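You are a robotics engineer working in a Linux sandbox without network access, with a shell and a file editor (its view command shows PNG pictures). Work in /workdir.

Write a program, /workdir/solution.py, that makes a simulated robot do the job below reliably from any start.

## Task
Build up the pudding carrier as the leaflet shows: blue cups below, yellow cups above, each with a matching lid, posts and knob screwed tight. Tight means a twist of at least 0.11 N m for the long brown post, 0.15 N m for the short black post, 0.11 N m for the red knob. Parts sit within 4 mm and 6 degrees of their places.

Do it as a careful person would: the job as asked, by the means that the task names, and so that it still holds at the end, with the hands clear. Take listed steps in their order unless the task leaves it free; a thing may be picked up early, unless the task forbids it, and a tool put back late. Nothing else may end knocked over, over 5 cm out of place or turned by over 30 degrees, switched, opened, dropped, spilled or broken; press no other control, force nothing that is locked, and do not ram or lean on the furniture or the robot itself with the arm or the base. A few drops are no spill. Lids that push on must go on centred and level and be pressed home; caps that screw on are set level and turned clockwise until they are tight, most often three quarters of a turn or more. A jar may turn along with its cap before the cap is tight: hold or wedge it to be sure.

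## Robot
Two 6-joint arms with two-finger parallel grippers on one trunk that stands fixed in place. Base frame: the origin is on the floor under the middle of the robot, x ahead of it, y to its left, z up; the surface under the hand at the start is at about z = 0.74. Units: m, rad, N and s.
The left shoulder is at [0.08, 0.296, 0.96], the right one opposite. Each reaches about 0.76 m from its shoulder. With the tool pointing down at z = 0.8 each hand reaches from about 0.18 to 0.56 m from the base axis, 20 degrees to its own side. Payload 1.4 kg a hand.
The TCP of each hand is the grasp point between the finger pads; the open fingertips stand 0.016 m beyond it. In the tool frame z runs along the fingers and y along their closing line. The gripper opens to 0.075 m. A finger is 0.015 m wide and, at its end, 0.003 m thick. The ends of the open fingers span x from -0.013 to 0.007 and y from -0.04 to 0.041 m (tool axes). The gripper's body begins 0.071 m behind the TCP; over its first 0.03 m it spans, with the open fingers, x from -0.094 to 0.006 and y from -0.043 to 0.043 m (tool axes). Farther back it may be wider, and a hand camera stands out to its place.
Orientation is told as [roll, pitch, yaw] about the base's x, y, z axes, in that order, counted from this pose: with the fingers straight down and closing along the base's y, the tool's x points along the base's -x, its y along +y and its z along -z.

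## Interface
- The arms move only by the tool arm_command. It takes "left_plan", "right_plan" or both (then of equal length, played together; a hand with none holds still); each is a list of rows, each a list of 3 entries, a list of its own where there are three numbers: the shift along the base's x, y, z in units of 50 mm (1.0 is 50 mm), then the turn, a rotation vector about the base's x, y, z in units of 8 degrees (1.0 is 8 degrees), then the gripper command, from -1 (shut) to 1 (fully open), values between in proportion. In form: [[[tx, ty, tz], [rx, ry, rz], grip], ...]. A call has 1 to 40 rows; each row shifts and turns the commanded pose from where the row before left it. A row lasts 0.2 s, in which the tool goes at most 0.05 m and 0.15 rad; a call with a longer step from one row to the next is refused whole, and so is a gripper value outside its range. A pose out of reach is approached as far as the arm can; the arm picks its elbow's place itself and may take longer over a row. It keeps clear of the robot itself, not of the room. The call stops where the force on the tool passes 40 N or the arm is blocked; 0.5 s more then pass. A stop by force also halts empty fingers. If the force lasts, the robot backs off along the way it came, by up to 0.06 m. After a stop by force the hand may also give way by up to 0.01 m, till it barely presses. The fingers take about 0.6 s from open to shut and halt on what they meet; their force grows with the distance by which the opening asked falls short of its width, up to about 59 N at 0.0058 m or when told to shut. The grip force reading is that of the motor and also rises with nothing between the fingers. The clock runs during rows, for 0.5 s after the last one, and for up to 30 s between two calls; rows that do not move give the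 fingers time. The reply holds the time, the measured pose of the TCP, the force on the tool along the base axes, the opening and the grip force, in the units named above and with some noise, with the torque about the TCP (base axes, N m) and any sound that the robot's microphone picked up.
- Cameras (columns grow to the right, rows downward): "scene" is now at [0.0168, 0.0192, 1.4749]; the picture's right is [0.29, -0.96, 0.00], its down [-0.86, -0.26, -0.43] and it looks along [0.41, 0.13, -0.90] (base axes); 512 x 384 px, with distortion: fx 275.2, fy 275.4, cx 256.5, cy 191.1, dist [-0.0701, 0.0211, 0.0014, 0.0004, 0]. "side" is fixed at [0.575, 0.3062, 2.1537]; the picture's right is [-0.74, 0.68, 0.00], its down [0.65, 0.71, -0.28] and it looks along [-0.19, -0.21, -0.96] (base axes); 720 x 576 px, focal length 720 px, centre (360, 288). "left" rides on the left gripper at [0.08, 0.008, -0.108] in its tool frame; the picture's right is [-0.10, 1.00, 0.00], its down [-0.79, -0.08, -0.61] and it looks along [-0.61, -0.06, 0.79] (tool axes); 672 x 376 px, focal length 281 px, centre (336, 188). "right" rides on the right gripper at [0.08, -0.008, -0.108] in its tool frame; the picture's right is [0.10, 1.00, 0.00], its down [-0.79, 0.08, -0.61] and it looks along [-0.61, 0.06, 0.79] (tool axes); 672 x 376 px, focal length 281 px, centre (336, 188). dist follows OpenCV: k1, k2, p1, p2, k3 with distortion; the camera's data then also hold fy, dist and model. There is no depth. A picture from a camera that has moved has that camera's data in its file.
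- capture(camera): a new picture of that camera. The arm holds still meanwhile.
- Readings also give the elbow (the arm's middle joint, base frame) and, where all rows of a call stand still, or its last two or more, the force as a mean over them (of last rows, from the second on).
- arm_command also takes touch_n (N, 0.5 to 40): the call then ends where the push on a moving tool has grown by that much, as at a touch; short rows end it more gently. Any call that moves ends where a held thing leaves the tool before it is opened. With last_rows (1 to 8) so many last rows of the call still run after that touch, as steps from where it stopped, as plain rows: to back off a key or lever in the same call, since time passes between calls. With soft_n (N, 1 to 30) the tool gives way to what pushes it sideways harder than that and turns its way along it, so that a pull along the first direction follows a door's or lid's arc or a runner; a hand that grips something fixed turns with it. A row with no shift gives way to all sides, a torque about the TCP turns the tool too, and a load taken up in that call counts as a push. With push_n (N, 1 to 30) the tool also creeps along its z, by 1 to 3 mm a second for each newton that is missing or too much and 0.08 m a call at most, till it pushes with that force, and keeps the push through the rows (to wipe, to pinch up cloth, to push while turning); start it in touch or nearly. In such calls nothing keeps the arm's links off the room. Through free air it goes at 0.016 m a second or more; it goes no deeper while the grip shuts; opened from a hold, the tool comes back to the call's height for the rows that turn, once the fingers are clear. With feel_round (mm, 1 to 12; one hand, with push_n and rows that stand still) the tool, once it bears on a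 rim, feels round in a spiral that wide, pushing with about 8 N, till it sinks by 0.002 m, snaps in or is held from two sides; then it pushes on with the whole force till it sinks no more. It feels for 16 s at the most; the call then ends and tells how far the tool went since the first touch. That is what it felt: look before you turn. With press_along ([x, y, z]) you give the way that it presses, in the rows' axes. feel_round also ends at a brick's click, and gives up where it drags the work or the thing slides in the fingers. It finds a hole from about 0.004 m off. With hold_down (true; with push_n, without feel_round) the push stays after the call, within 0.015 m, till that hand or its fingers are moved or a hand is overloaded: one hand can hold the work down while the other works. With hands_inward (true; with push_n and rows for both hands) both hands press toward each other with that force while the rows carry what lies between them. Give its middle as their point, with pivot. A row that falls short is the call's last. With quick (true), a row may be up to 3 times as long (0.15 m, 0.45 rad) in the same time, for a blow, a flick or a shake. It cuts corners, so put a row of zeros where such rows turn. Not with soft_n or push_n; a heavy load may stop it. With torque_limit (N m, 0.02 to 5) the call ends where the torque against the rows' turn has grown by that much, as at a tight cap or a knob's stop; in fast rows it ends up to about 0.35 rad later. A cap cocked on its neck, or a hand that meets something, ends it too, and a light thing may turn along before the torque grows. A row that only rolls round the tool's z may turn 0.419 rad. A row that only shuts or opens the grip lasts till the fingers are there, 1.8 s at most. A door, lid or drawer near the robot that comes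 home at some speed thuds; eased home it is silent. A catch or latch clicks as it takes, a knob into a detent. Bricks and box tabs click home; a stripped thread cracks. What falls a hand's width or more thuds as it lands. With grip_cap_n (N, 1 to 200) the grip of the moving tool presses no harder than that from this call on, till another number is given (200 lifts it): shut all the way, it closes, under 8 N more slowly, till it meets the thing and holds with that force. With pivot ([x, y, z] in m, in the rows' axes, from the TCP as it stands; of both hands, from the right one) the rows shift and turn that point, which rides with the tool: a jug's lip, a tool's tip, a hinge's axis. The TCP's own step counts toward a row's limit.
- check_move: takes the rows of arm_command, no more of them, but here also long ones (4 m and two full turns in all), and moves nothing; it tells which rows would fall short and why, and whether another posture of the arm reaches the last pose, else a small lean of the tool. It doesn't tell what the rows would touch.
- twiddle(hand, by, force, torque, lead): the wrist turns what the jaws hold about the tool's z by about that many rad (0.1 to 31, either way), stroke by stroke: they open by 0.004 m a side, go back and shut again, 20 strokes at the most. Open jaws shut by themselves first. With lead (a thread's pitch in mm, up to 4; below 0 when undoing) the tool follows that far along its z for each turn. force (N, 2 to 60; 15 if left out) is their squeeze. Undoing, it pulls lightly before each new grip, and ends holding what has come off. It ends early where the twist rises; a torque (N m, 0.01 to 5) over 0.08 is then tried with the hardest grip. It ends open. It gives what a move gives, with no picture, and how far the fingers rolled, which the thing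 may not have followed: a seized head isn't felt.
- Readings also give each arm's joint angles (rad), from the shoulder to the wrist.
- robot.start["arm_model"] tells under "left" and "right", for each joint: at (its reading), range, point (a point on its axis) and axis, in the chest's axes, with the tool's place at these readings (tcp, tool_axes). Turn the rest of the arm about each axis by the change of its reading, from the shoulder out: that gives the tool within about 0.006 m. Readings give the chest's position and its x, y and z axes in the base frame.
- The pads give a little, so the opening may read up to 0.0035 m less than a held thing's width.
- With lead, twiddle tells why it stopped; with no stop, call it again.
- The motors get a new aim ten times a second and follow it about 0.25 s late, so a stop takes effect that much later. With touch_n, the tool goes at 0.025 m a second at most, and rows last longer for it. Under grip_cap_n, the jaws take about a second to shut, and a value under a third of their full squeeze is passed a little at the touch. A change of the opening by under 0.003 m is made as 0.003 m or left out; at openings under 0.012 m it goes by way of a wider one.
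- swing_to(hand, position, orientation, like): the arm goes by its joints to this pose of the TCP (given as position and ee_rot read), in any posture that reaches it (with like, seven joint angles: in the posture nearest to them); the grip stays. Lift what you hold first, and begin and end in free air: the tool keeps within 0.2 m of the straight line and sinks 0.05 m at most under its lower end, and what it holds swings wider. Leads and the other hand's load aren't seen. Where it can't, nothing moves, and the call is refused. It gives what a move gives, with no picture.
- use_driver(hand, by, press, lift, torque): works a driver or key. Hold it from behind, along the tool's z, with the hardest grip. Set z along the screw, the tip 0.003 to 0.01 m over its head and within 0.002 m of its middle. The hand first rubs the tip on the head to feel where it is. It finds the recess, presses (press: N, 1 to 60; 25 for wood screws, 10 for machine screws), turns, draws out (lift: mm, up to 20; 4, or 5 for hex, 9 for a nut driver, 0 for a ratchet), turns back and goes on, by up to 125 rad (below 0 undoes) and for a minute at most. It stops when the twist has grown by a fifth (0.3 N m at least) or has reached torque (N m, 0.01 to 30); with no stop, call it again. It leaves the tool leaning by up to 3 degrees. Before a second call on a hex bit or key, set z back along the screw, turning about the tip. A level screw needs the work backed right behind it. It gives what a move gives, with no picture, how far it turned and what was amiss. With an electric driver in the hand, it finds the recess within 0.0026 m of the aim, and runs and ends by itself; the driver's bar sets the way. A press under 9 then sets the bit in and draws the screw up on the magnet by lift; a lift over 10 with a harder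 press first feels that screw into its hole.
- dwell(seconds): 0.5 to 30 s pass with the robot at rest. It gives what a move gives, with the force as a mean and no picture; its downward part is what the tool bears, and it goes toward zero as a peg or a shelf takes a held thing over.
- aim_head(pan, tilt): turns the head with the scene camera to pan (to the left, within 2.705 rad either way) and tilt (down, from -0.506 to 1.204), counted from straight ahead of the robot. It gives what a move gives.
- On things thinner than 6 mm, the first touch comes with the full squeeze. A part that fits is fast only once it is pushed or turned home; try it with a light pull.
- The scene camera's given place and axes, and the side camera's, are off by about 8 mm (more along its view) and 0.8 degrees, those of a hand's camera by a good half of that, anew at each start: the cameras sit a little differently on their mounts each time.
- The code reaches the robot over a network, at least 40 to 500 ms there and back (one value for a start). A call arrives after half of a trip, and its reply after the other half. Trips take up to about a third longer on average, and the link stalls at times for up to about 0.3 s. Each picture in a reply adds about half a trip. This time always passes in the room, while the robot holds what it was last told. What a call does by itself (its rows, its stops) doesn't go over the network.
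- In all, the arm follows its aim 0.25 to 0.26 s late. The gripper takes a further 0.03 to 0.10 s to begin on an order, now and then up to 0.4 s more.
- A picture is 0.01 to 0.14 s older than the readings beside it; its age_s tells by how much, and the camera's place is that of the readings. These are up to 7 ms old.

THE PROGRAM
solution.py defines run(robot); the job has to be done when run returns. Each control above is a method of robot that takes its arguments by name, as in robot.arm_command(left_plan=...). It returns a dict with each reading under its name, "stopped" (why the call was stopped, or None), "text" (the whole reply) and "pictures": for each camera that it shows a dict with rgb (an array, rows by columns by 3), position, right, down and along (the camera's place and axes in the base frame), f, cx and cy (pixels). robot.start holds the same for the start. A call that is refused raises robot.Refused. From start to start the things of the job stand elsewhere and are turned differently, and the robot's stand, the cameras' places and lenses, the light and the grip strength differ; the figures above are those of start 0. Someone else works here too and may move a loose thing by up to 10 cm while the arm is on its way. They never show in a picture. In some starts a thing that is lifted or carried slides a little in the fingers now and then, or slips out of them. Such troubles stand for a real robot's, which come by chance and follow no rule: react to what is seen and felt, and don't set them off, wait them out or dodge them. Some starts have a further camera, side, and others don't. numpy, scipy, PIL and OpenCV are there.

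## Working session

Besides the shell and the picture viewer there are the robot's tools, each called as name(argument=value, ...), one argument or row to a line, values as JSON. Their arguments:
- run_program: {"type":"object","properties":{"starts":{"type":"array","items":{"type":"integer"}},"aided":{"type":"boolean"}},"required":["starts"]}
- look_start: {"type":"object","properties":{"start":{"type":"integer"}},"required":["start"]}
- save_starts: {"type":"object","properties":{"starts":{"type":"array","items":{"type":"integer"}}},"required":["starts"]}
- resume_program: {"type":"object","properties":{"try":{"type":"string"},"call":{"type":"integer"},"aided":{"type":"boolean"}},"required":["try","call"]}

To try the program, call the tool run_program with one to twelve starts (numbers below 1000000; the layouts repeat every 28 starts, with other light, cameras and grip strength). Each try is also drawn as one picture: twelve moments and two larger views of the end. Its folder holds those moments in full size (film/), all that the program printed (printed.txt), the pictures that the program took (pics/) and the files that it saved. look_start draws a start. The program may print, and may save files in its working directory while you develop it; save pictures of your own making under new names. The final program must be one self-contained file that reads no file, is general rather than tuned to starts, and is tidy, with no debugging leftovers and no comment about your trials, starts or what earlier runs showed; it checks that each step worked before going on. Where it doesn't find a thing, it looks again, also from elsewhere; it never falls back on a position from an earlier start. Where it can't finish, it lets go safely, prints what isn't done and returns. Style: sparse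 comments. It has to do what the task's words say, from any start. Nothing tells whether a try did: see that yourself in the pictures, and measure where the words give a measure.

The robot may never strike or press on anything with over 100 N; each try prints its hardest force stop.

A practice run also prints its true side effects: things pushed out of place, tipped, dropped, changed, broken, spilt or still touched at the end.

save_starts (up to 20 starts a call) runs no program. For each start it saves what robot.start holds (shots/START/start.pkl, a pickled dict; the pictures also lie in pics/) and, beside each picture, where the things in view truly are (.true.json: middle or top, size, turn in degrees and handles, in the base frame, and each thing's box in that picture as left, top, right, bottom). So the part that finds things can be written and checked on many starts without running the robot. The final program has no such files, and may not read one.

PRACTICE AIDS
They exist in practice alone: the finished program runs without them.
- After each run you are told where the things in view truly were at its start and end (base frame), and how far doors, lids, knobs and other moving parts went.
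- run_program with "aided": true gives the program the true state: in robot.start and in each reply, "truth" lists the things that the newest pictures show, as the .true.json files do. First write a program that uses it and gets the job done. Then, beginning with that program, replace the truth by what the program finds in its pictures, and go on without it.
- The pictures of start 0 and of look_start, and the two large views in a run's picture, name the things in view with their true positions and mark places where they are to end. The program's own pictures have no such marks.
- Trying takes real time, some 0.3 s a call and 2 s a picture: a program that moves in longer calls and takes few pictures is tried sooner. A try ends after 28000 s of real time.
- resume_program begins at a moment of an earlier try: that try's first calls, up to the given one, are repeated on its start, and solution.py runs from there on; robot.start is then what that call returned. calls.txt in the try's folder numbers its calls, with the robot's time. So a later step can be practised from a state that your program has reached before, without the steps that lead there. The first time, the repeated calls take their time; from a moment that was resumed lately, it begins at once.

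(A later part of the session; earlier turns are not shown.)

run_program(
  starts=[120,121,122,123,124,125,126,127,128,129,130,131],
)

```text
start 120: the program ran to its end; ended at 1582 s after 871 calls; force stops 0; side effects: none; picture: runs/028_start120/film.png
truly, at the start (base frame, m): upper tier middle [0.519, -0.391, 0.764], turned 19.0 degrees; blue pudding cup middle [0.559, 0.05, 0.775], turned -90.0 degrees; blue cup lid middle [0.455, 0.21, 0.767], turned 75.0 degrees; blue pudding cup middle [0.475, 0.123, 0.775], turned -10.0 degrees; blue cup lid middle [0.337, 0.05, 0.767], turned -61.0 degrees; blue pudding cup middle [0.359, -0.25, 0.775], turned -90.0 degrees; blue cup lid middle [0.334, -0.325, 0.767], turned 70.0 degrees; yellow pudding cup middle [0.559, 0.137, 0.775], turned -90.0 degrees; yellow cup lid middle [0.338, 0.148, 0.767], turned -114.0 degrees; yellow pudding cup middle [0.564, 0.26, 0.775], turned -173.0 degrees; yellow cup lid middle [0.334, 0.244, 0.767], turned 12.0 degrees; yellow pudding cup middle [0.417, 0.047, 0.775], turned -6.0 degrees; yellow cup lid middle [0.287, -0.439, 0.762], turned -93.0 degrees; long brown post middle [0.613, -0.009, 0.767], turned -81.0 degrees; short black post middle [0.338, -0.134, 0.766], turned -166.0 degrees; red knob middle [0.304, -0.186, 0.767], turned -179.0 degrees
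truly, at the end (base frame, m): upper tier middle [0.479, -0.1, 0.849], turned 31.0 degrees; blue pudding cup middle [0.426, -0.1, 0.788], turned -44.0 degrees; blue cup lid middle [0.507, -0.145, 0.816], turned 52.0 degrees; blue pudding cup middle [0.506, -0.054, 0.788], turned 6.0 degrees; blue cup lid middle [0.508, -0.054, 0.816], turned 169.0 degrees; blue pudding cup middle [0.507, -0.147, 0.788], turned -129.0 degrees; blue cup lid middle [0.426, -0.099, 0.816], turned 78.0 degrees; yellow pudding cup middle [0.425, -0.1, 0.863], turned 177.0 degrees; yellow cup lid middle [0.507, -0.146, 0.891], turned -108.0 degrees; yellow pudding cup middle [0.504, -0.054, 0.863], turned -161.0 degrees; yellow cup lid middle [0.504, -0.055, 0.891], turned 59.0 degrees; yellow pudding cup middle [0.507, -0.146, 0.863], turned -34.0 degrees; yellow cup lid middle [0.424, -0.101, 0.891], turned 13.0 degrees; long brown post middle [0.479, -0.1, 0.819], turned 78.0 degrees; short black post middle [0.479, -0.1, 0.897], turned 81.0 degrees; red knob middle [0.479, -0.1, 0.936], turned 132.0 degrees
The pudding carrier is built.

start 121: the program ran to its end; ended at 1445 s after 840 calls; force stops 0; side effects: none; picture: runs/028_start121/film.png
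truly, at the start (base frame, m): upper tier middle [0.525, -0.409, 0.764], turned 119.0 degrees; blue pudding cup middle [0.566, 0.136, 0.775], turned 136.0 degrees; blue cup lid middle [0.435, 0.243, 0.767], turned 176.0 degrees; blue pudding cup middle [0.459, 0.137, 0.775], turned -90.0 degrees; blue cup lid middle [0.317, -0.022, 0.767], turned 1.0 degrees; blue pudding cup middle [0.442, -0.237, 0.775], turned 156.0 degrees; blue cup lid middle [0.346, -0.335, 0.767], turned -79.0 degrees; yellow pudding cup middle [0.527, 0.253, 0.775], turned 90.0 degrees; yellow cup lid middle [0.316, 0.126, 0.767], turned 41.0 degrees; yellow pudding cup middle [0.636, 0.233, 0.769], turned -126.0 degrees; yellow cup lid middle [0.287, 0.273, 0.762], turned -13.0 degrees; yellow pudding cup middle [0.466, 0.06, 0.775], turned 103.0 degrees; yellow cup lid middle [0.312, -0.438, 0.767], turned 176.0 degrees; long brown post middle [0.332, -0.089, 0.767], turned 153.0 degrees; short black post middle [0.362, -0.154, 0.766], turned 36.0 degrees; red knob middle [0.303, -0.162, 0.767], turned 163.0 degrees
truly, at the end (base frame, m): upper tier middle [0.478, -0.1, 0.849], turned 151.0 degrees; blue pudding cup middle [0.423, -0.099, 0.788], turned -178.0 degrees; blue cup lid middle [0.423, -0.1, 0.816], turned -129.0 degrees; blue pudding cup middle [0.507, -0.053, 0.788], turned -79.0 degrees; blue cup lid middle [0.506, -0.146, 0.816], turned -41.0 degrees; blue pudding cup middle [0.505, -0.146, 0.788], turned 141.0 degrees; blue cup lid middle [0.508, -0.053, 0.816], turned 51.0 degrees; yellow pudding cup middle [0.506, -0.055, 0.863], turned 103.0 degrees; yellow cup lid middle [0.505, -0.148, 0.891], turned 26.0 degrees; yellow pudding cup middle [0.426, -0.102,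 0.863], turned -178.0 degrees; yellow cup lid middle [0.427, -0.102, 0.891], turned -110.0 degrees; yellow pudding cup middle [0.505, -0.147, 0.863], turned 47.0 degrees; yellow cup lid middle [0.506, -0.054, 0.891], turned 141.0 degrees; long brown post middle [0.478, -0.1, 0.819], turned -152.0 degrees; short black post middle [0.478, -0.1, 0.897], turned -173.0 degrees; red knob middle [0.478, -0.1, 0.936], turned -108.0 degrees
The pudding carrier is built.

start 122: the program ran to its end; ended at 1950 s after 899 calls; force stops 0; side effects: none; picture: runs/028_start122/film.png
truly, at the start (base frame, m): upper tier middle [0.421, -0.29, 0.764], turned -179.0 degrees; blue pudding cup middle [0.492, 0.151, 0.775], turned 103.0 degrees; blue cup lid middle [0.413, 0.353, 0.767], turned -93.0 degrees; blue pudding cup middle [0.316, 0.339, 0.775], turned -40.0 degrees; blue cup lid middle [0.363, 0.228, 0.767], turned -98.0 degrees; blue pudding cup middle [0.284, -0.14, 0.775], turned 50.0 degrees; blue cup lid middle [0.259, -0.237, 0.767], turned -90.0 degrees; yellow pudding cup middle [0.254, 0.137, 0.775], turned -106.0 degrees; yellow cup lid middle [0.204, 0.023, 0.767], turned -139.0 degrees; yellow pudding cup middle [0.507, 0.368, 0.775], turned -116.0 degrees; yellow cup lid middle [0.188, 0.332, 0.762], turned 83.0 degrees; yellow pudding cup middle [0.359, 0.15, 0.775], turned -90.0 degrees; yellow cup lid middle [0.242, -0.365, 0.767], turned 173.0 degrees; long brown post middle [0.401, -0.127, 0.767], turned 22.0 degrees; short black post middle [0.214, -0.052, 0.766], turned 151.0 degrees; red knob middle [0.177, -0.152, 0.756], turned 113.0 degrees
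truly, at the end (base frame, m): upper tier middle [0.379, 0.001, 0.849], turned 151.0 degrees; blue pudding cup middle [0.324, 0.001, 0.788], turned -32.0 degrees; blue cup lid middle [0.405, 0.046, 0.816], turned -127.0 degrees; blue pudding cup middle [0.405, -0.047, 0.788], turned 10.0 degrees; blue cup lid middle [0.323, 0.001, 0.816], turned -153.0 degrees; blue pudding cup middle [0.406, 0.046, 0.788], turned 31.0 degrees; blue cup lid middle [0.405, -0.045, 0.816], turned -54.0 degrees; yellow pudding cup middle [0.326, -0.001, 0.863], turned -168.0 degrees; yellow cup lid middle [0.407, 0.047, 0.891], turned 30.0 degrees; yellow pudding cup middle [0.408, -0.045, 0.863], turned -130.0 degrees; yellow cup lid middle [0.327, -0.001, 0.891], turned -107.0 degrees; yellow pudding cup middle [0.407, 0.047, 0.863], turned -129.0 degrees; yellow cup lid middle [0.408, -0.045, 0.891], turned 149.0 degrees; long brown post middle [0.379, 0.001, 0.819], turned 165.0 degrees; short black post middle [0.379, 0.001, 0.897], turned 87.0 degrees; red knob middle [0.379, 0.001, 0.936], turned -66.0 degrees
Setback: the left arm stopped: stopped in row 4 (left hand): the held thing left the tool; the commanded pose is now the measured one
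Setback: the right arm stopped: stopped in row 12 (right hand): the held thing left the tool; the commanded pose is now the measured one
The pudding carrier is built.

start 123: the program ran to its end; ended at 1542 s after 811 calls; force stops 0; side effects: none; picture: runs/028_start123/film.png
truly, at the start (base frame, m): upper tier middle [0.495, -0.325, 0.764], turned 80.0 degrees; blue pudding cup middle [0.534, 0.154, 0.775], turned -153.0 degrees; blue cup lid middle [0.406, 0.344, 0.767], turned 156.0 degrees; blue pudding cup middle [0.392, 0.236, 0.775], turned 127.0 degrees; blue cup lid middle [0.309, 0.15, 0.767], turned -90.0 degrees; blue pudding cup middle [0.281, -0.246, 0.775], turned -50.0 degrees; blue cup lid middle [0.54, -0.158, 0.767], turned -29.0 degrees; yellow pudding cup middle [0.52, 0.247, 0.775], turned -106.0 degrees; yellow cup lid middle [0.237, 0.273, 0.762], turned -163.0 degrees; yellow pudding cup middle [0.511, 0.374, 0.775], turned 40.0 degrees; yellow cup lid middle [0.265, 0.389, 0.763], turned 142.0 degrees; yellow pudding cup middle [0.388, 0.136, 0.775], turned 168.0 degrees; yellow cup lid middle [0.325, -0.375, 0.767], turned -54.0 degrees; long brown post middle [0.214, 0.105, 0.753], turned 180.0 degrees; short black post middle [0.319, 0.209, 0.766], turned -65.0 degrees; red knob middle [0.291, -0.073, 0.767], turned -28.0 degrees
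truly, at the end (base frame, m): upper tier middle [0.429, 0.001, 0.849], turned 30.0 degrees; blue pudding cup middle [0.457, 0.047, 0.788], turned 147.0 degrees; blue cup lid middle [0.458, 0.048, 0.816], turned -179.0 degrees; blue pudding cup middle [0.375, 0.0, 0.788], turned -8.0 degrees; blue cup lid middle [0.457, -0.047, 0.816], turned -20.0 degrees; blue pudding cup middle [0.457, -0.046, 0.788], turned -85.0 degrees; blue cup lid middle [0.375, 0.0, 0.816], turned 122.0 degrees; yellow pudding cup middle [0.456, 0.045, 0.863], turned -157.0 degrees; yellow cup lid middle [0.377, -0.001, 0.891], turned 78.0 degrees; yellow pudding cup middle [0.376, 0.0, 0.863], turned -45.0 degrees; yellow cup lid middle [0.457, 0.044, 0.891], turned 11.0 degrees; yellow pudding cup middle [0.456, -0.048, 0.863], turned -152.0 degrees; yellow cup lid middle [0.457, -0.047, 0.891], turned -95.0 degrees; long brown post middle [0.429, 0.0, 0.819], turned 56.0 degrees; short black post middle [0.429, 0.0, 0.897], turned 134.0 degrees; red knob middle [0.429, 0.0, 0.936], turned -6.0 degrees
The pudding carrier is built.

start 124: the program ran to its end; ended at 1412 s after 803 calls; force stops 0; side effects: none; picture: runs/028_start124/film.png
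truly, at the start (base frame, m): upper tier middle [0.449, -0.395, 0.764], turned 90.0 degrees; blue pudding cup middle [0.505, -0.255, 0.775], turned -164.0 degrees; blue cup lid middle [0.433, 0.239, 0.767], turned -121.0 degrees; blue pudding cup middle [0.409, 0.137, 0.775], turned -90.0 degrees; blue cup lid middle [0.257, -0.023, 0.767], turned 13.0 degrees; blue pudding cup middle [0.269, -0.251, 0.775], turned -164.0 degrees; blue cup lid middle [0.309, -0.337, 0.767], turned -90.0 degrees; yellow pudding cup middle [0.527, 0.164, 0.775], turned 39.0 degrees; yellow cup lid middle [0.289, 0.143, 0.767], turned -79.0 degrees; yellow pudding cup middle [0.539, 0.273, 0.775], turned -104.0 degrees; yellow cup lid middle [0.305, 0.279, 0.767], turned 148.0 degrees; yellow pudding cup middle [0.409, 0.05, 0.775], turned -90.0 degrees; yellow cup lid middle [0.309, -0.424, 0.767], turned -90.0 degrees; long brown post middle [0.563, -0.098, 0.766], turned -123.0 degrees; short black post middle [0.257, -0.431, 0.766], turned 13.0 degrees; red knob middle [0.298, -0.095, 0.767], turned 45.0 degrees
truly, at the end (base frame, m): upper tier middle [0.428, -0.1, 0.849], turned 33.0 degrees; blue pudding cup middle [0.453, -0.052, 0.788], turned -128.0 degrees; blue cup lid middle [0.453, -0.053, 0.816], turned -59.0 degrees; blue pudding cup middle [0.456, -0.146, 0.788], turned -174.0 degrees; blue cup lid middle [0.455, -0.146, 0.816], turned 35.0 degrees; blue pudding cup middle [0.374, -0.101, 0.788], turned -28.0 degrees; blue cup lid middle [0.375, -0.101, 0.816], turned -29.0 degrees; yellow pudding cup middle [0.457, -0.146, 0.863], turned 52.0 degrees; yellow cup lid middle [0.451, -0.052, 0.891], turned -32.0 degrees; yellow pudding cup middle [0.374, -0.103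, 0.863], turned -142.0 degrees; yellow cup lid middle [0.373, -0.103, 0.891], turned 154.0 degrees; yellow pudding cup middle [0.451, -0.052, 0.863], turned -113.0 degrees; yellow cup lid middle [0.457, -0.146, 0.891], turned -141.0 degrees; long brown post middle [0.428, -0.1, 0.819], turned -119.0 degrees; short black post middle [0.428, -0.1, 0.897], turned -141.0 degrees; red knob middle [0.428, -0.1, 0.936], turned 60.0 degrees
The pudding carrier is built.

start 125: the program ran to its end; ended at 606 s after 337 calls; force stops 0; side effects: none; picture: runs/028_start125/film.png
truly, at the start (base frame, m): upper tier middle [0.575, -0.352, 0.764], turned -167.0 degrees; blue pudding cup middle [0.609, 0.1, 0.775], turned -90.0 degrees; blue cup lid middle [0.505, 0.283, 0.767], turned -60.0 degrees; blue pudding cup middle [0.529, 0.203, 0.775], turned -91.0 degrees; blue cup lid middle [0.36, -0.039, 0.767], turned 103.0 degrees; blue pudding cup middle [0.42, -0.182, 0.775], turned 1.0 degrees; blue cup lid middle [0.393, -0.258, 0.767], turned 13.0 degrees; yellow pudding cup middle [0.646, 0.187, 0.775], turned 34.0 degrees; yellow cup lid middle [0.359, 0.22, 0.767], turned -164.0 degrees; yellow pudding cup middle [0.632, 0.318, 0.775], turned 160.0 degrees; yellow cup lid middle [0.393, 0.31, 0.767], turned 161.0 degrees; yellow pudding cup middle [0.509, 0.1, 0.775], turned -90.0 degrees; yellow cup lid middle [0.355, -0.387, 0.767], turned -70.0 degrees; long brown post middle [0.668, 0.067, 0.767], turned 22.0 degrees; short black post middle [0.615, -0.213, 0.766], turned 38.0 degrees; red knob middle [0.495, -0.201, 0.767], turned -86.0 degrees
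truly, at the end (base frame, m): upper tier middle [0.575, -0.352, 0.764], turned -167.0 degrees; blue pudding cup middle [0.609, 0.1, 0.775], turned -90.0 degrees; blue cup lid middle [0.505, 0.283, 0.767], turned -60.0 degrees; blue pudding cup middle [0.529, 0.203, 0.775], turned -91.0 degrees; blue cup lid middle [0.36, -0.039, 0.767], turned 103.0 degrees; blue pudding cup middle [0.42, -0.182, 0.775], turned 1.0 degrees; blue cup lid middle [0.393, -0.258, 0.767], turned 13.0 degrees; yellow pudding cup middle [0.646, 0.187, 0.775], turned 34.0 degrees; yellow cup lid middle [0.359, 0.22, 0.767], turned -164.0 degrees; yellow pudding cup middle [0.632, 0.318, 0.775], turned 160.0 degrees; yellow cup lid middle [0.393, 0.31, 0.767], turned 161.0 degrees; yellow pudding cup middle [0.509, 0.1, 0.775], turned -90.0 degrees; yellow cup lid middle [0.355, -0.387, 0.767], turned -70.0 degrees; long brown post middle [0.694, -0.003, 0.756], turned 104.0 degrees; short black post middle [0.387, 0.108, 0.766], turned 131.0 degrees; red knob middle [0.495, -0.201, 0.767], turned -86.0 degrees
Setback: no long post is to be seen
Setback: no long post is to be seen
Setback: the grip missed the long post
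Setback: no long post is to be seen
Not done: the long post is not in its place; the blue cup is not in its place; the blue cup is not in its place; the blue cup is not in its place; the blue lid is not in its place; the blue lid is not in its place; the blue lid is not in its place; the tier is not in its place; the yellow cup is not in its place; the yellow cup is not in its place; the yellow cup is not in its place; the yellow lid is not in its place; the yellow lid is not in its place; the yellow lid is not in its place; the short post is not in its place; the knob is not in its place

start 126: the program ran to its end; ended at 1551 s after 796 calls; force stops 0; side effects: none; picture: runs/028_start126/film.png
truly, at the start (base frame, m): upper tier middle [0.519, -0.185, 0.764], turned -90.0 degrees; blue pudding cup middle [0.532, 0.191, 0.775], turned 1.0 degrees; blue cup lid middle [0.484, 0.396, 0.767], turned 32.0 degrees; blue pudding cup middle [0.459, 0.287, 0.775], turned -90.0 degrees; blue cup lid middle [0.325, 0.216, 0.767], turned 175.0 degrees; blue pudding cup middle [0.313, -0.11, 0.775], turned -152.0 degrees; blue cup lid middle [0.301, -0.023, 0.767], turned 25.0 degrees; yellow pudding cup middle [0.533, 0.29, 0.775], turned -104.0 degrees; yellow cup lid middle [0.359, 0.287, 0.767], turned -90.0 degrees; yellow pudding cup middle [0.637, 0.381, 0.769], turned -61.0 degrees; yellow cup lid middle [0.365, 0.423, 0.767], turned 41.0 degrees; yellow pudding cup middle [0.434, 0.198, 0.775], turned 176.0 degrees; yellow cup lid middle [0.46, -0.34, 0.763], turned 25.0 degrees; long brown post middle [0.339, 0.11, 0.806], turned -90.0 degrees; short black post middle [0.339, 0.05, 0.792], turned -90.0 degrees; red knob middle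 [0.351, -0.395, 0.753], turned -118.0 degrees
truly, at the end (base frame, m): upper tier middle [0.478, 0.05, 0.849], turned -88.0 degrees; blue pudding cup middle [0.506, 0.003, 0.788], turned 71.0 degrees; blue cup lid middle [0.505, 0.003, 0.816], turned 71.0 degrees; blue pudding cup middle [0.426, 0.05, 0.788], turned 140.0 degrees; blue cup lid middle [0.505, 0.095, 0.816], turned -125.0 degrees; blue pudding cup middle [0.505, 0.096, 0.788], turned -122.0 degrees; blue cup lid middle [0.426, 0.05, 0.816], turned -39.0 degrees; yellow pudding cup middle [0.506, 0.004, 0.863], turned -77.0 degrees; yellow cup lid middle [0.503, 0.095, 0.891], turned -38.0 degrees; yellow pudding cup middle [0.425, 0.049, 0.863], turned -90.0 degrees; yellow cup lid middle [0.507, 0.003, 0.891], turned 38.0 degrees; yellow pudding cup middle [0.504, 0.096, 0.863], turned -112.0 degrees; yellow cup lid middle [0.424, 0.048, 0.891], turned 162.0 degrees; long brown post middle [0.479, 0.05, 0.819], turned -45.0 degrees; short black post middle [0.479, 0.05, 0.897], turned -64.0 degrees; red knob middle [0.35, -0.416, 0.753], turned -141.0 degrees
Setback: the right arm stopped: stopped in row 3 (right hand): the held thing left the tool; the commanded pose is now the measured one
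Setback: the right arm stopped: stopped in row 1 (right hand): the held thing left the tool; the commanded pose is now the measured one
Setback: the grip missed the knob
Setback: the right arm stopped: stopped in row 2 (right hand): the held thing left the tool; the commanded pose is now the measured one
Setback: the knob can't be gripped where it lies
Setback: the right arm stopped: stopped in row 2 (right hand): the held thing left the tool; the commanded pose is now the measured one
Setback: the right arm stopped: stopped in row 1 (right hand): the held thing left the tool; the commanded pose is now the measured one
Setback: the right arm stopped: stopped in row 2 (right hand): the held thing left the tool; the commanded pose is now the measured one
Setback: the grip missed the knob
Setback: the grip missed the knob
Setback: the knob can't be gripped where it lies
Setback: the right arm stopped: stopped in row 1 (right hand): the held thing left the tool; the commanded pose is now the measured one
Setback: the right arm stopped: stopped in row 2 (right hand): the held thing left the tool; the commanded pose is now the measured one
Setback: the right arm stopped: stopped in row 1 (right hand): the held thing left the tool; the commanded pose is now the measured one
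Setback: the right arm stopped: stopped in row 2 (right hand): the held thing left the tool; the commanded pose is now the measured one
Not done: the knob is not in its place

start 127: the program ran to its end; ended at 1682 s after 846 calls; force stops 0; side effects: none; picture: runs/028_start127/film.png
truly, at the start (base frame, m): upper tier middle [0.469, -0.185, 0.764], turned -90.0 degrees; blue pudding cup middle [0.526, 0.193, 0.775], turned -170.0 degrees; blue cup lid middle [0.341, 0.38, 0.767], turned 117.0 degrees; blue pudding cup middle [0.446, 0.285, 0.775], turned -155.0 degrees; blue cup lid middle [0.264, 0.144, 0.767], turned -29.0 degrees; blue pudding cup middle [0.391, -0.326, 0.775], turned 13.0 degrees; blue cup lid middle [0.309, -0.187, 0.767], turned -90.0 degrees; yellow pudding cup middle [0.563, 0.12, 0.775], turned 94.0 degrees; yellow cup lid middle [0.309, 0.287, 0.767], turned -90.0 degrees; yellow pudding cup middle [0.563, 0.356, 0.775], turned -20.0 degrees; yellow cup lid middle [0.251, 0.404, 0.767], turned 49.0 degrees; yellow pudding cup middle [0.409, 0.2, 0.775], turned -90.0 degrees; yellow cup lid middle [0.24, -0.262, 0.763], turned -81.0 degrees; long brown post middle [0.58, 0.234, 0.764], turned -76.0 degrees; short black post middle [0.289, 0.05, 0.792], turned -90.0 degrees; red knob middle [0.277, -0.046, 0.767], turned -143.0 degrees
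truly, at the end (base frame, m): upper tier middle [0.429, 0.051, 0.849], turned -87.0 degrees; blue pudding cup middle [0.454, 0.098, 0.788], turned 140.0 degrees; blue cup lid middle [0.457, 0.005, 0.816], turned 23.0 degrees; blue pudding cup middle [0.374, 0.049, 0.788], turned 71.0 degrees; blue cup lid middle [0.374, 0.049, 0.816], turned -82.0 degrees; blue pudding cup middle [0.457, 0.005, 0.788], turned -42.0 degrees; blue cup lid middle [0.453, 0.098, 0.816], turned -59.0 degrees; yellow pudding cup middle [0.375, 0.049, 0.863], turned 134.0 degrees; yellow cup lid middle [0.457, 0.004, 0.891], turned -67.0 degrees; yellow pudding cup middle [0.454, 0.097, 0.863], turned -82.0 degrees; yellow cup lid middle [0.453, 0.097, 0.891], turned 81.0 degrees; yellow pudding cup middle [0.457, 0.005, 0.863], turned -67.0 degrees; yellow cup lid middle [0.375, 0.048, 0.891], turned 60.0 degrees; long brown post middle [0.429, 0.05, 0.819], turned 145.0 degrees; short black post middle [0.429, 0.05, 0.897], turned -27.0 degrees; red knob middle [0.429, 0.05, 0.936], turned -73.0 degrees
The pudding carrier is built.

start 128: the program ran to its end; ended at 1885 s after 857 calls; force stops 0; side effects: none; picture: runs/028_start128/film.png
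truly, at the start (base frame, m): upper tier middle [0.522, -0.319, 0.764], turned -145.0 degrees; blue pudding cup middle [0.657, 0.056, 0.767], turned -51.0 degrees; blue cup lid middle [0.398, 0.275, 0.767], turned 153.0 degrees; blue pudding cup middle [0.493, 0.105, 0.775], turned -19.0 degrees; blue cup lid middle [0.325, 0.072, 0.767], turned -105.0 degrees; blue pudding cup middle [0.359, -0.2, 0.775], turned -90.0 degrees; blue cup lid middle [0.335, -0.294, 0.767], turned 111.0 degrees; yellow pudding cup middle [0.637, 0.168, 0.768], turned 79.0 degrees; yellow cup lid middle [0.289, 0.232, 0.763], turned 151.0 degrees; yellow pudding cup middle [0.607, 0.347, 0.769], turned 55.0 degrees; yellow cup lid middle [0.313, 0.341, 0.762], turned 12.0 degrees; yellow pudding cup middle [0.489, 0.314, 0.775], turned 105.0 degrees; yellow cup lid middle [0.348, -0.423, 0.767], turned 110.0 degrees; long brown post middle [0.313, -0.028, 0.767], turned 37.0 degrees; short black post middle [0.612, -0.146, 0.764], turned 68.0 degrees; red knob middle [0.324, -0.135, 0.767], turned -73.0 degrees
truly, at the end (base frame, m): upper tier middle [0.478, -0.05, 0.849], turned 152.0 degrees; blue pudding cup middle [0.426, -0.049, 0.788], turned -8.0 degrees; blue cup lid middle [0.425, -0.05, 0.816], turned -156.0 degrees; blue pudding cup middle [0.504, -0.003, 0.788], turned -156.0 degrees; blue cup lid middle [0.504, -0.004, 0.816], turned -34.0 degrees; blue pudding cup middle [0.507, -0.096, 0.788], turned -145.0 degrees; blue cup lid middle [0.508, -0.096, 0.816], turned -178.0 degrees; yellow pudding cup middle [0.426, -0.051, 0.863], turned 35.0 degrees; yellow cup lid middle [0.426, -0.051, 0.891], turned 44.0 degrees; yellow pudding cup middle [0.503, -0.004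, 0.863], turned 0.0 degrees; yellow cup lid middle [0.503, -0.005, 0.891], turned -113.0 degrees; yellow pudding cup middle [0.505, -0.095, 0.863], turned 127.0 degrees; yellow cup lid middle [0.505, -0.094, 0.891], turned 76.0 degrees; long brown post middle [0.479, -0.05, 0.819], turned -142.0 degrees; short black post middle [0.479, -0.05, 0.897], turned -71.0 degrees; red knob middle [0.479, -0.05, 0.936], turned -155.0 degrees
The pudding carrier is built.

start 129: the program ran to its end; ended at 1774 s after 809 calls; force stops 0; side effects: none; picture: runs/028_start129/film.png
truly, at the start (base frame, m): upper tier middle [0.464, -0.205, 0.764], turned -76.0 degrees; blue pudding cup middle [0.587, 0.131, 0.769], turned -120.0 degrees; blue cup lid middle [0.58, 0.432, 0.762], turned 91.0 degrees; blue pudding cup middle [0.275, 0.397, 0.775], turned -30.0 degrees; blue cup lid middle [0.255, 0.203, 0.767], turned -161.0 degrees; blue pudding cup middle [0.27, -0.086, 0.775], turned 52.0 degrees; blue cup lid middle [0.266, -0.177, 0.767], turned -117.0 degrees; yellow pudding cup middle [0.477, 0.297, 0.775], turned 178.0 degrees; yellow cup lid middle [0.309, 0.287, 0.767], turned -90.0 degrees; yellow pudding cup middle [0.501, 0.474, 0.767], turned -180.0 degrees; yellow cup lid middle [0.354, 0.366, 0.767], turned 179.0 degrees; yellow pudding cup middle [0.389, 0.268, 0.775], turned -78.0 degrees; yellow cup lid middle [0.263, -0.281, 0.767], turned -12.0 degrees; long brown post middle [0.37, -0.069, 0.767], turned -178.0 degrees; short black post middle [0.288, 0.125, 0.766], turned -13.0 degrees; red knob middle [0.289, -0.01, 0.767], turned -90.0 degrees
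truly, at the end (base frame, m): upper tier middle [0.428, 0.051, 0.849], turned -88.0 degrees; blue pudding cup middle [0.376, 0.049, 0.788], turned -167.0 degrees; blue cup lid middle [0.376, 0.05, 0.816], turned 36.0 degrees; blue pudding cup middle [0.456, 0.097, 0.788], turned -20.0 degrees; blue pudding cup middle [0.454, 0.005, 0.788], turned 63.0 degrees; blue cup lid middle [0.453, 0.005, 0.816], turned -6.0 degrees; yellow pudding cup middle [0.456, 0.005, 0.863], turned 160.0 degrees; yellow cup lid middle [0.453, 0.096, 0.891], turned -38.0 degrees; yellow pudding cup middle [0.375, 0.048, 0.863], turned 161.0 degrees; yellow cup lid middle [0.456, 0.006, 0.891], turned -144.0 degrees; yellow pudding cup middle [0.454, 0.097, 0.863], turned 148.0 degrees; yellow cup lid middle [0.376, 0.049, 0.891], turned 110.0 degrees; long brown post middle [0.429, 0.05, 0.819], turned -153.0 degrees; short black post middle [0.429, 0.05, 0.897], turned -177.0 degrees; red knob middle [0.429, 0.05, 0.936], turned -63.0 degrees; carrier base middle [0.429, 0.05, 0.766], turned -90.0 degrees
The pudding carrier is built.

start 130: the program ran to its end; ended at 562 s after 293 calls; force stops 0; side effects: carrier blue cup1 is still touched; picture: runs/028_start130/film.png
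truly, at the start (base frame, m): upper tier middle [0.519, -0.185, 0.764], turned -90.0 degrees; blue pudding cup middle [0.636, 0.125, 0.769], turned 171.0 degrees; blue cup lid middle [0.444, 0.417, 0.767], turned -175.0 degrees; blue pudding cup middle [0.638, 0.388, 0.768], turned -100.0 degrees; blue cup lid middle [0.446, 0.283, 0.767], turned 42.0 degrees; blue pudding cup middle [0.379, -0.114, 0.775], turned 6.0 degrees; blue cup lid middle [0.488, -0.321, 0.767], turned 160.0 degrees; yellow pudding cup middle [0.538, 0.327, 0.775], turned -60.0 degrees; yellow cup lid middle [0.313, 0.276, 0.767], turned 20.0 degrees; yellow pudding cup middle [0.552, 0.448, 0.769], turned -8.0 degrees; yellow cup lid middle [0.357, 0.395, 0.767], turned 95.0 degrees; yellow pudding cup middle [0.459, 0.2, 0.775], turned -90.0 degrees; yellow cup lid middle [0.379, -0.283, 0.767], turned 141.0 degrees; long brown post middle [0.332, 0.119, 0.767], turned 22.0 degrees; short black post middle [0.353, -0.188, 0.766], turned 29.0 degrees; red knob middle [0.339, -0.01, 0.767], turned -90.0 degrees
truly, at the end (base frame, m): upper tier middle [0.519, -0.185, 0.764], turned -90.0 degrees; blue pudding cup middle [0.637, 0.125, 0.769], turned 170.0 degrees; blue cup lid middle [0.444, 0.417, 0.767], turned -175.0 degrees; blue pudding cup middle [0.258, 0.361, 1.006], turned -93.0 degrees; blue cup lid middle [0.446, 0.283, 0.767], turned 42.0 degrees; blue pudding cup middle [0.505, 0.098, 0.788], turned 66.0 degrees; blue cup lid middle [0.488, -0.321, 0.767], turned 160.0 degrees; yellow pudding cup middle [0.538, 0.327, 0.775], turned -60.0 degrees; yellow cup lid middle [0.313, 0.276, 0.767], turned 20.0 degrees; yellow pudding cup middle [0.552, 0.449, 0.768], turned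 -9.0 degrees; yellow cup lid middle [0.357, 0.395, 0.767], turned 95.0 degrees; yellow pudding cup middle [0.459, 0.2, 0.775], turned -90.0 degrees; yellow cup lid middle [0.379, -0.283, 0.767], turned 141.0 degrees; long brown post middle [0.478, 0.051, 0.819], turned 132.0 degrees; short black post middle [0.353, -0.188, 0.766], turned 29.0 degrees; red knob middle [0.339, -0.01, 0.767], turned -90.0 degrees
tion failed) !_map1.empty() in function 'remap'

Setback: OpenCV(4.12.0) /io/opencv/modules/imgproc/src/imgwarp.cpp:1703: error: (-215:Assertion failed) !_map1.empty() in function 'remap'

Setback: OpenCV(4.12.0) /io/opencv/modules/imgproc/src/imgwarp.cpp:1703: error: (-215:Assertion failed) !_map1.empty() in function 'remap'

Setback: OpenCV(4.12.0) /io/opencv/modules/imgproc/src/imgwarp.cpp:1703: error: (-215:Assertion failed) !_map1.empty() in function 'remap'

Setback: OpenCV(4.12.0) /io/opencv/modules/imgproc/src/imgwarp.cpp:1703: error: (-215:Assertion failed) !_map1.empty() in function 'remap'

Setback: OpenCV(4.12.0) /io/opencv/modules/imgproc/src/imgwarp.cpp:1703: error: (-215:Assertion failed) !_map1.empty() in function 'remap'

Setback: OpenCV(4.12.0) /io/opencv/modules/imgproc/src/imgwarp.cpp:1703: error: (-215:Assertion failed) !_map1.empty() in function 'remap'

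Setback: OpenCV(4.12.0) /io/opencv/modules/imgproc/src/imgwarp.cpp:1703: error: (-215:Assertion failed) !_map1.empty() in function 'remap'

Setback: OpenCV(4.12.0) /io/opencv/modules/imgproc/src/imgwarp.cpp:1703: error: (-215:Assertion failed) !_map1.empty() in function 'remap'

Setback: OpenCV(4.12.0) /io/opencv/modules/imgproc/src/imgwarp.cpp:1703: error: (-215:Assertion failed) !_map1.empty() in function 'remap'

Setback: OpenCV(4.12.0) /io/opencv/modules/imgproc/src/imgwarp.cpp:1703: error: (-215:Assertion failed) !_map1.empty() in function 'remap'

Setback: OpenCV(4.12.0) /io/opencv/modules/imgproc/src/imgwarp.cpp:1703: error: (-215:Assertion failed) !_map1.empty() in function 'remap'

Setback: OpenCV(4.12.0) /io/opencv/modules/imgproc/src/imgwarp.cpp:1703: error: (-215:Assertion failed) !_map1.empty() in function 'remap'

Setback: OpenCV(4.12.0) /io/opencv/modules/imgproc/src/imgwarp.cpp:1703: error: (-215:Assertion failed) !_map1.empty() in function 'remap'

Setback: OpenCV(4.12.0) /io/opencv/modules/imgproc/src/imgwarp.cpp:1703: error: (-215:Assertion failed) !_map1.empty() in function 'remap'

Not done: the blue cup is not in its place; the blue cup is not in its place; the blue lid is not in its place; the blue lid is not in its place; the blue lid is not in its place; the tier is not in its place; the yellow cup is not in its place; the yellow cup is not in its place; the yellow cup is not in its place; the yellow lid is not in its place; the yellow lid is not in its place; the yellow lid is not in its place; the short post is not in its place; the knob is not in its place

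start 131: the program ran to its end; ended at 1796 s after 900 calls; force stops 0; side effects: none; picture: runs/028_start131/film.png
truly, at the start (base frame, m): upper tier middle [0.525, -0.361, 0.764], turned -67.0 degrees; blue pudding cup middle [0.559, 0.1, 0.775], turned -90.0 degrees; blue cup lid middle [0.526, 0.299, 0.767], turned -29.0 degrees; blue pudding cup middle [0.431, 0.191, 0.775], turned -149.0 degrees; blue cup lid middle [0.325, 0.102, 0.767], turned -17.0 degrees; blue pudding cup middle [0.359, -0.2, 0.775], turned -90.0 degrees; blue cup lid middle [0.363, -0.276, 0.767], turned 4.0 degrees; yellow pudding cup middle [0.659, 0.206, 0.767], turned -96.0 degrees; yellow cup lid middle [0.325, 0.235, 0.767], turned 50.0 degrees; yellow pudding cup middle [0.611, 0.316, 0.775], turned -101.0 degrees; yellow cup lid middle [0.357, 0.341, 0.762], turned 58.0 degrees; yellow pudding cup middle [0.332, 0.013, 0.775], turned -178.0 degrees; yellow cup lid middle [0.317, -0.354, 0.767], turned 170.0 degrees; long brown post middle [0.345, -0.101, 0.767], turned 98.0 degrees; short black post middle [0.47, 0.108, 0.766], turned 93.0 degrees; red knob middle [0.278, -0.171, 0.756], turned -80.0 degrees
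truly, at the end (base frame, m): upper tier middle [0.478, -0.05, 0.849], turned -89.0 degrees; blue pudding cup middle [0.424, -0.051, 0.788], turned 33.0 degrees; blue cup lid middle [0.425, -0.052, 0.816], turned 26.0 degrees; blue pudding cup middle [0.505, -0.003, 0.788], turned 46.0 degrees; blue cup lid middle [0.505, -0.096, 0.816], turned -111.0 degrees; blue pudding cup middle [0.505, -0.097, 0.788], turned -159.0 degrees; blue cup lid middle [0.504, -0.004, 0.816], turned 106.0 degrees; yellow pudding cup middle [0.424, -0.05, 0.863], turned -147.0 degrees; yellow cup lid middle [0.505, -0.006, 0.891], turned 76.0 degrees; yellow pudding cup middle [0.505, -0.004, 0.863], turned -64.0 degrees; yellow cup lid middle [0.424, -0.051, 0.891], turned -73.0 degrees; yellow pudding cup middle [0.504, -0.097, 0.863], turned -161.0 degrees; yellow cup lid middle [0.505, -0.096, 0.891], turned 121.0 degrees; long brown post middle [0.479, -0.05, 0.819], turned -157.0 degrees; short black post middle [0.479, -0.05, 0.897], turned 126.0 degrees; red knob middle [0.479, -0.05, 0.936], turned 31.0 degrees
Setback: the right arm stopped: stopped in row 4 (right hand): the held thing left the tool; the commanded pose is now the measured one
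Setback: the yellow cup has slipped from the fingers
The pudding carrier is built.
```

```bash
cd /workdir && cp solution.py sol_028.py; ls runs/028_start130 runs/028_start130/pics | tail -30; tail -30 runs/028_start130/calls.txt | cut -c1-200; head -5 runs/028_start130/printed.txt; grep -n "def sample" -A14 src/geo.py
```

```text
302_left.json
302_left.png
304_left.json
304_left.png
306_left.json
306_left.png
308_left.json
308_left.png
310_left.json
310_left.png
312_left.json
312_left.png
315_left.json
315_left.png
317_left.json
317_left.png
319_left.json
319_left.png
321_left.json
321_left.png
323_left.json
323_left.png
325_left.json
325_left.png
327_left.json
327_left.png
329_left.json
329_left.png
331_left.json
331_left.png
264 524.7 s capture
265 526.5 s arm_command
266 526.8 s capture
267 528.6 s arm_command
268 528.8 s capture
269 530.7 s arm_command
270 531.0 s capture
271 532.8 s arm_command
272 533.1 s capture
273 534.9 s arm_command
274 535.2 s capture
275 537.0 s arm_command
276 537.2 s capture
277 539.0 s arm_command
278 539.2 s capture
279 541.0 s arm_command
280 541.3 s capture
281 543.2 s arm_command
282 543.4 s capture
283 545.2 s arm_command
284 545.5 s capture
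285 547.3 s arm_command
286 547.6 s capture
287 549.4 s arm_command
288 549.7 s capture
289 551.5 s arm_command
290 551.8 s capture
291 553.6 s arm_command
292 553.9 s capture
293 561.8 s arm_command
Setback: OpenCV(4.12.0) /io/opencv/modules/imgproc/src/imgwarp.cpp:1703: error: (-215:Assertion failed) !_map1.empty() in function 'remap'

Setback: OpenCV(4.12.0) /io/opencv/modules/imgproc/src/imgwarp.cpp:1703: error: (-215:Assertion failed) !_map1.empty() in function 'remap'

Setback: OpenCV(4.12.0) /io/opencv/modules/imgproc/src/imgwarp.cpp:1703: error: (-215:Assertion failed) !_map1.empty() in function 'remap'
209:def sample(image, uv, how=cv2.INTER_LINEAR):
210-    uv = np.asarray(uv, np.float32)
211-    flat = uv.reshape(-1, uv.shape[-2], 2) if uv.ndim > 2 else uv[None]
212-    out = cv2.remap(image, flat[..., 0], flat[..., 1], how, borderMode=cv2.BORDER_REPLICATE)
213-    return out.reshape(uv.shape[:-1] + image.shape[2:])
```

View /workdir/runs/028_start125/film.png

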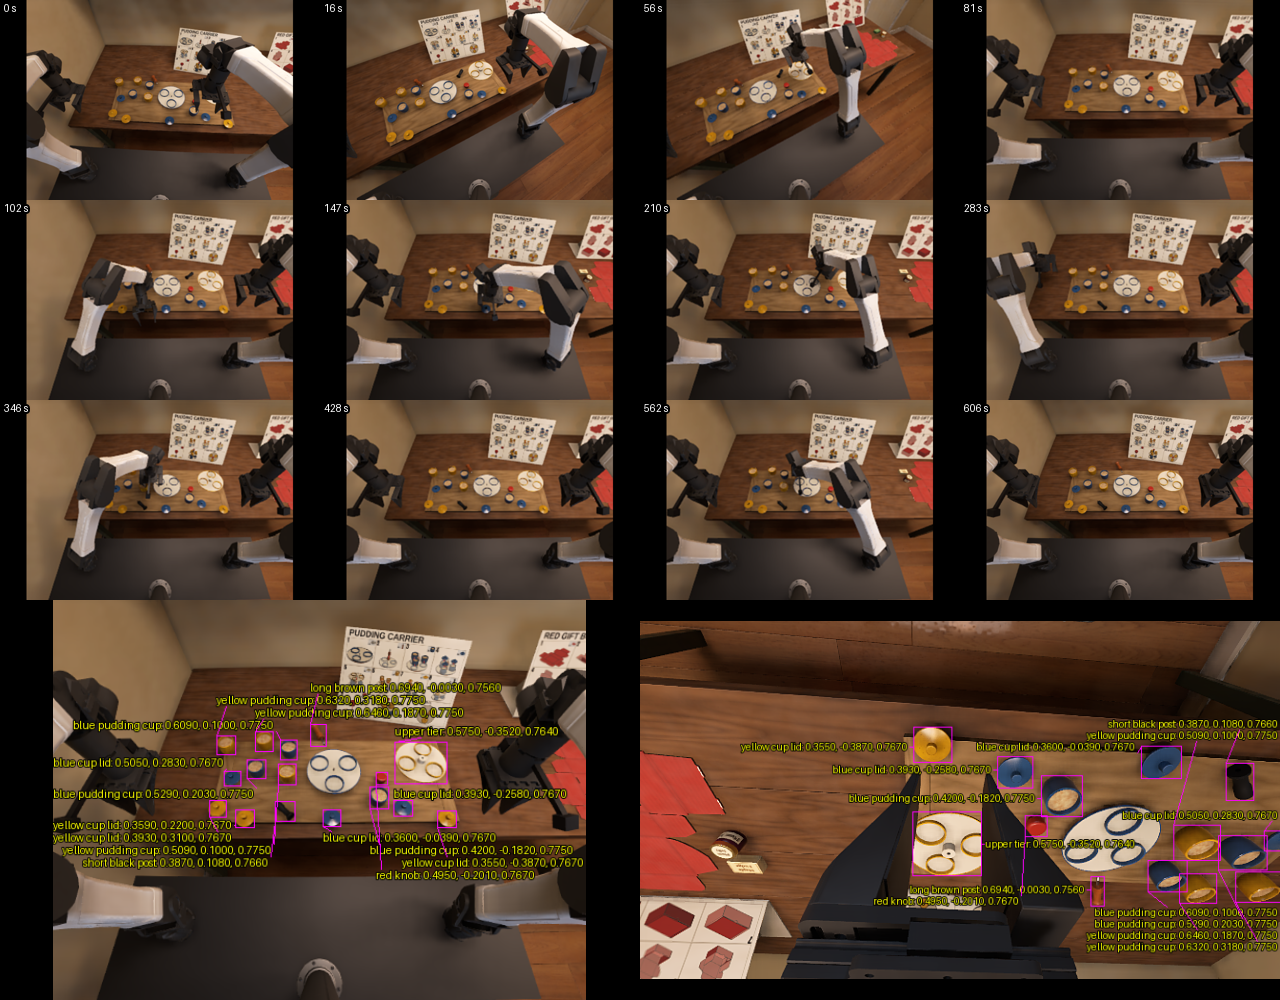

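```bash
cd /workdir && ls runs/028_start125/pics | grep png | tr '\n' ' '; cat runs/028_start125/pics/$(ls runs/028_start125/pics | grep json | sed -n 40p); cat mont.py; ls runs/028_start126/pics | grep png | tail -110 | tr '\n' ' '
```

```text
000_left.png 000_right.png 000_scene.png 000_side.png 005_scene.png 007_scene.png 009_scene.png 011_left.png 014_left.png 016_left.png 019_left.png 021_left.png 024_left.png 027_left.png 031_right.png 034_right.png 036_right.png 039_right.png 041_right.png 044_right.png 047_right.png 051_scene.png 053_left.png 056_left.png 058_left.png 061_left.png 064_left.png 066_left.png 069_left.png 071_left.png 074_left.png 076_left.png 078_left.png 081_left.png 083_left.png 086_left.png 088_left.png 090_left.png 094_right.png 096_right.png 099_right.png 101_right.png 103_right.png 106_right.png 108_right.png 110_right.png 113_right.png 115_right.png 117_right.png 119_right.png 125_right.png 127_right.png 131_right.png 134_right.png 136_right.png 141_right.png 145_scene.png 147_left.png 149_left.png 151_left.png 154_left.png 156_left.png 158_left.png 160_left.png 162_left.png 165_left.png 167_left.png 169_left.png 171_left.png 173_left.png 176_left.png 179_right.png 181_right.png 183_right.png 186_right.png 188_right.png 190_right.png 192_right.png 194_right.png 197_right.png 199_right.png 201_right.png 203_right.png 206_scene.png 208_left.png 210_left.png 212_left.png 214_left.png 217_left.png 219_left.png 221_left.png 223_left.png 226_left.png 228_left.png 230_left.png 232_left.png 234_left.png 236_left.png 238_left.png 241_left.png 244_right.png 246_right.png 248_right.png 250_right.png 252_right.png 255_right.png 257_right.png 259_right.png 261_right.png 263_right.png 265_right.png 267_right.png 271_scene.png 273_left.png 275_left.png 277_left.png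 279_left.png 281_left.png 283_left.png 286_left.png 288_left.png 290_left.png 292_left.png 294_left.png 296_left.png 300_left.png 302_left.png 307_left.png 311_scene.png 313_left.png 315_left.png 317_left.png 319_left.png 321_left.png 323_left.png 325_left.png 327_left.png 330_left.png 332_left.png 334_left.png 336_left.png 338_left.png 341_right.png 343_right.png 345_right.png 347_right.png 350_right.png 352_right.png 354_right.png 356_right.png 358_right.png 360_right.png 362_right.png 364_right.png 366_right.png 368_right.png 370_right.png 373_right.png 375_right.png 377_right.png {"position": [0.1861, -0.0669, 0.9704], "right": [-0.1163, 0.9922, 0.0464], "down": [0.9444, 0.096, 0.3143], "along": [0.3074, 0.0803, -0.9482], "f": 281.4, "cx": 336.0, "cy": 188.0, "age_s": 0.04}import cv2,numpy as np,sys,glob
def mont(files,out,cols=2,scale=1.0,flip=True):
    ims=[]
    for f in files:
        im=cv2.imread(f) if isinstance(f,str) else f
        if flip and im.shape[1]==672: im=im[::-1,::-1].copy()
        im=cv2.resize(im,None,fx=scale,fy=scale,interpolation=cv2.INTER_CUBIC if scale>1 else cv2.INTER_AREA)
        if isinstance(f,str): cv2.putText(im,f.split('/')[-1][:-4],(5,18),0,.55,(0,255,255),1)
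        ims.append(im)
    H=max(i.shape[0] for i in ims);W=max(i.shape[1] for i in ims)
    ims=[cv2.copyMakeBorder(i,0,H-i.shape[0],0,W-i.shape[1],0) for i in ims]
    while len(ims)%cols: ims.append(ims[0]*0)
    cv2.imwrite(out,np.vstack([np.hstack(ims[i:i+cols]) for i in range(0,len(ims),cols)]))
if __name__=='__main__':
    mont(sys.argv[4:],sys.argv[1],int(sys.argv[2]),float(sys.argv[3]))
452_left.png 458_left.png 462_left.png 464_left.png 468_left.png 470_left.png 472_left.png 479_left.png 481_left.png 484_left.png 487_left.png 492_left.png 494_left.png 496_left.png 503_left.png 506_left.png 508_left.png 515_left.png 517_left.png 519_left.png 526_left.png 530_right.png 532_right.png 536_right.png 538_right.png 540_right.png 551_right.png 554_left.png 557_right.png 560_right.png 562_right.png 568_right.png 572_right.png 573_left.png 575_right.png 576_left.png 579_right.png 580_left.png 584_right.png 588_left.png 590_left.png 596_left.png 598_left.png 603_left.png 605_left.png 610_left.png 612_left.png 616_left.png 618_left.png 623_left.png 625_left.png 629_left.png 631_left.png 635_left.png 638_left.png 642_left.png 644_left.png 648_left.png 650_left.png 654_left.png 657_left.png 661_left.png 663_left.png 669_left.png 671_left.png 675_left.png 677_left.png 684_left.png 688_right.png 690_right.png 696_right.png 700_right.png 702_right.png 705_right.png 707_right.png 712_right.png 715_right.png 717_right.png 722_right.png 726_right.png 728_right.png 733_right.png 735_right.png 737_right.png 746_right.png 750_right.png 752_right.png 759_right.png 761_right.png 769_right.png 771_right.png 781_right.png 783_right.png 788_right.png 790_right.png 792_right.png 798_right.png 800_right.png 804_right.png 806_right.png 816_right.png 818_right.png 826_right.png 828_right.png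 833_right.png 838_right.png 841_right.png 843_right.png 846_right.png 848_right.png 
```

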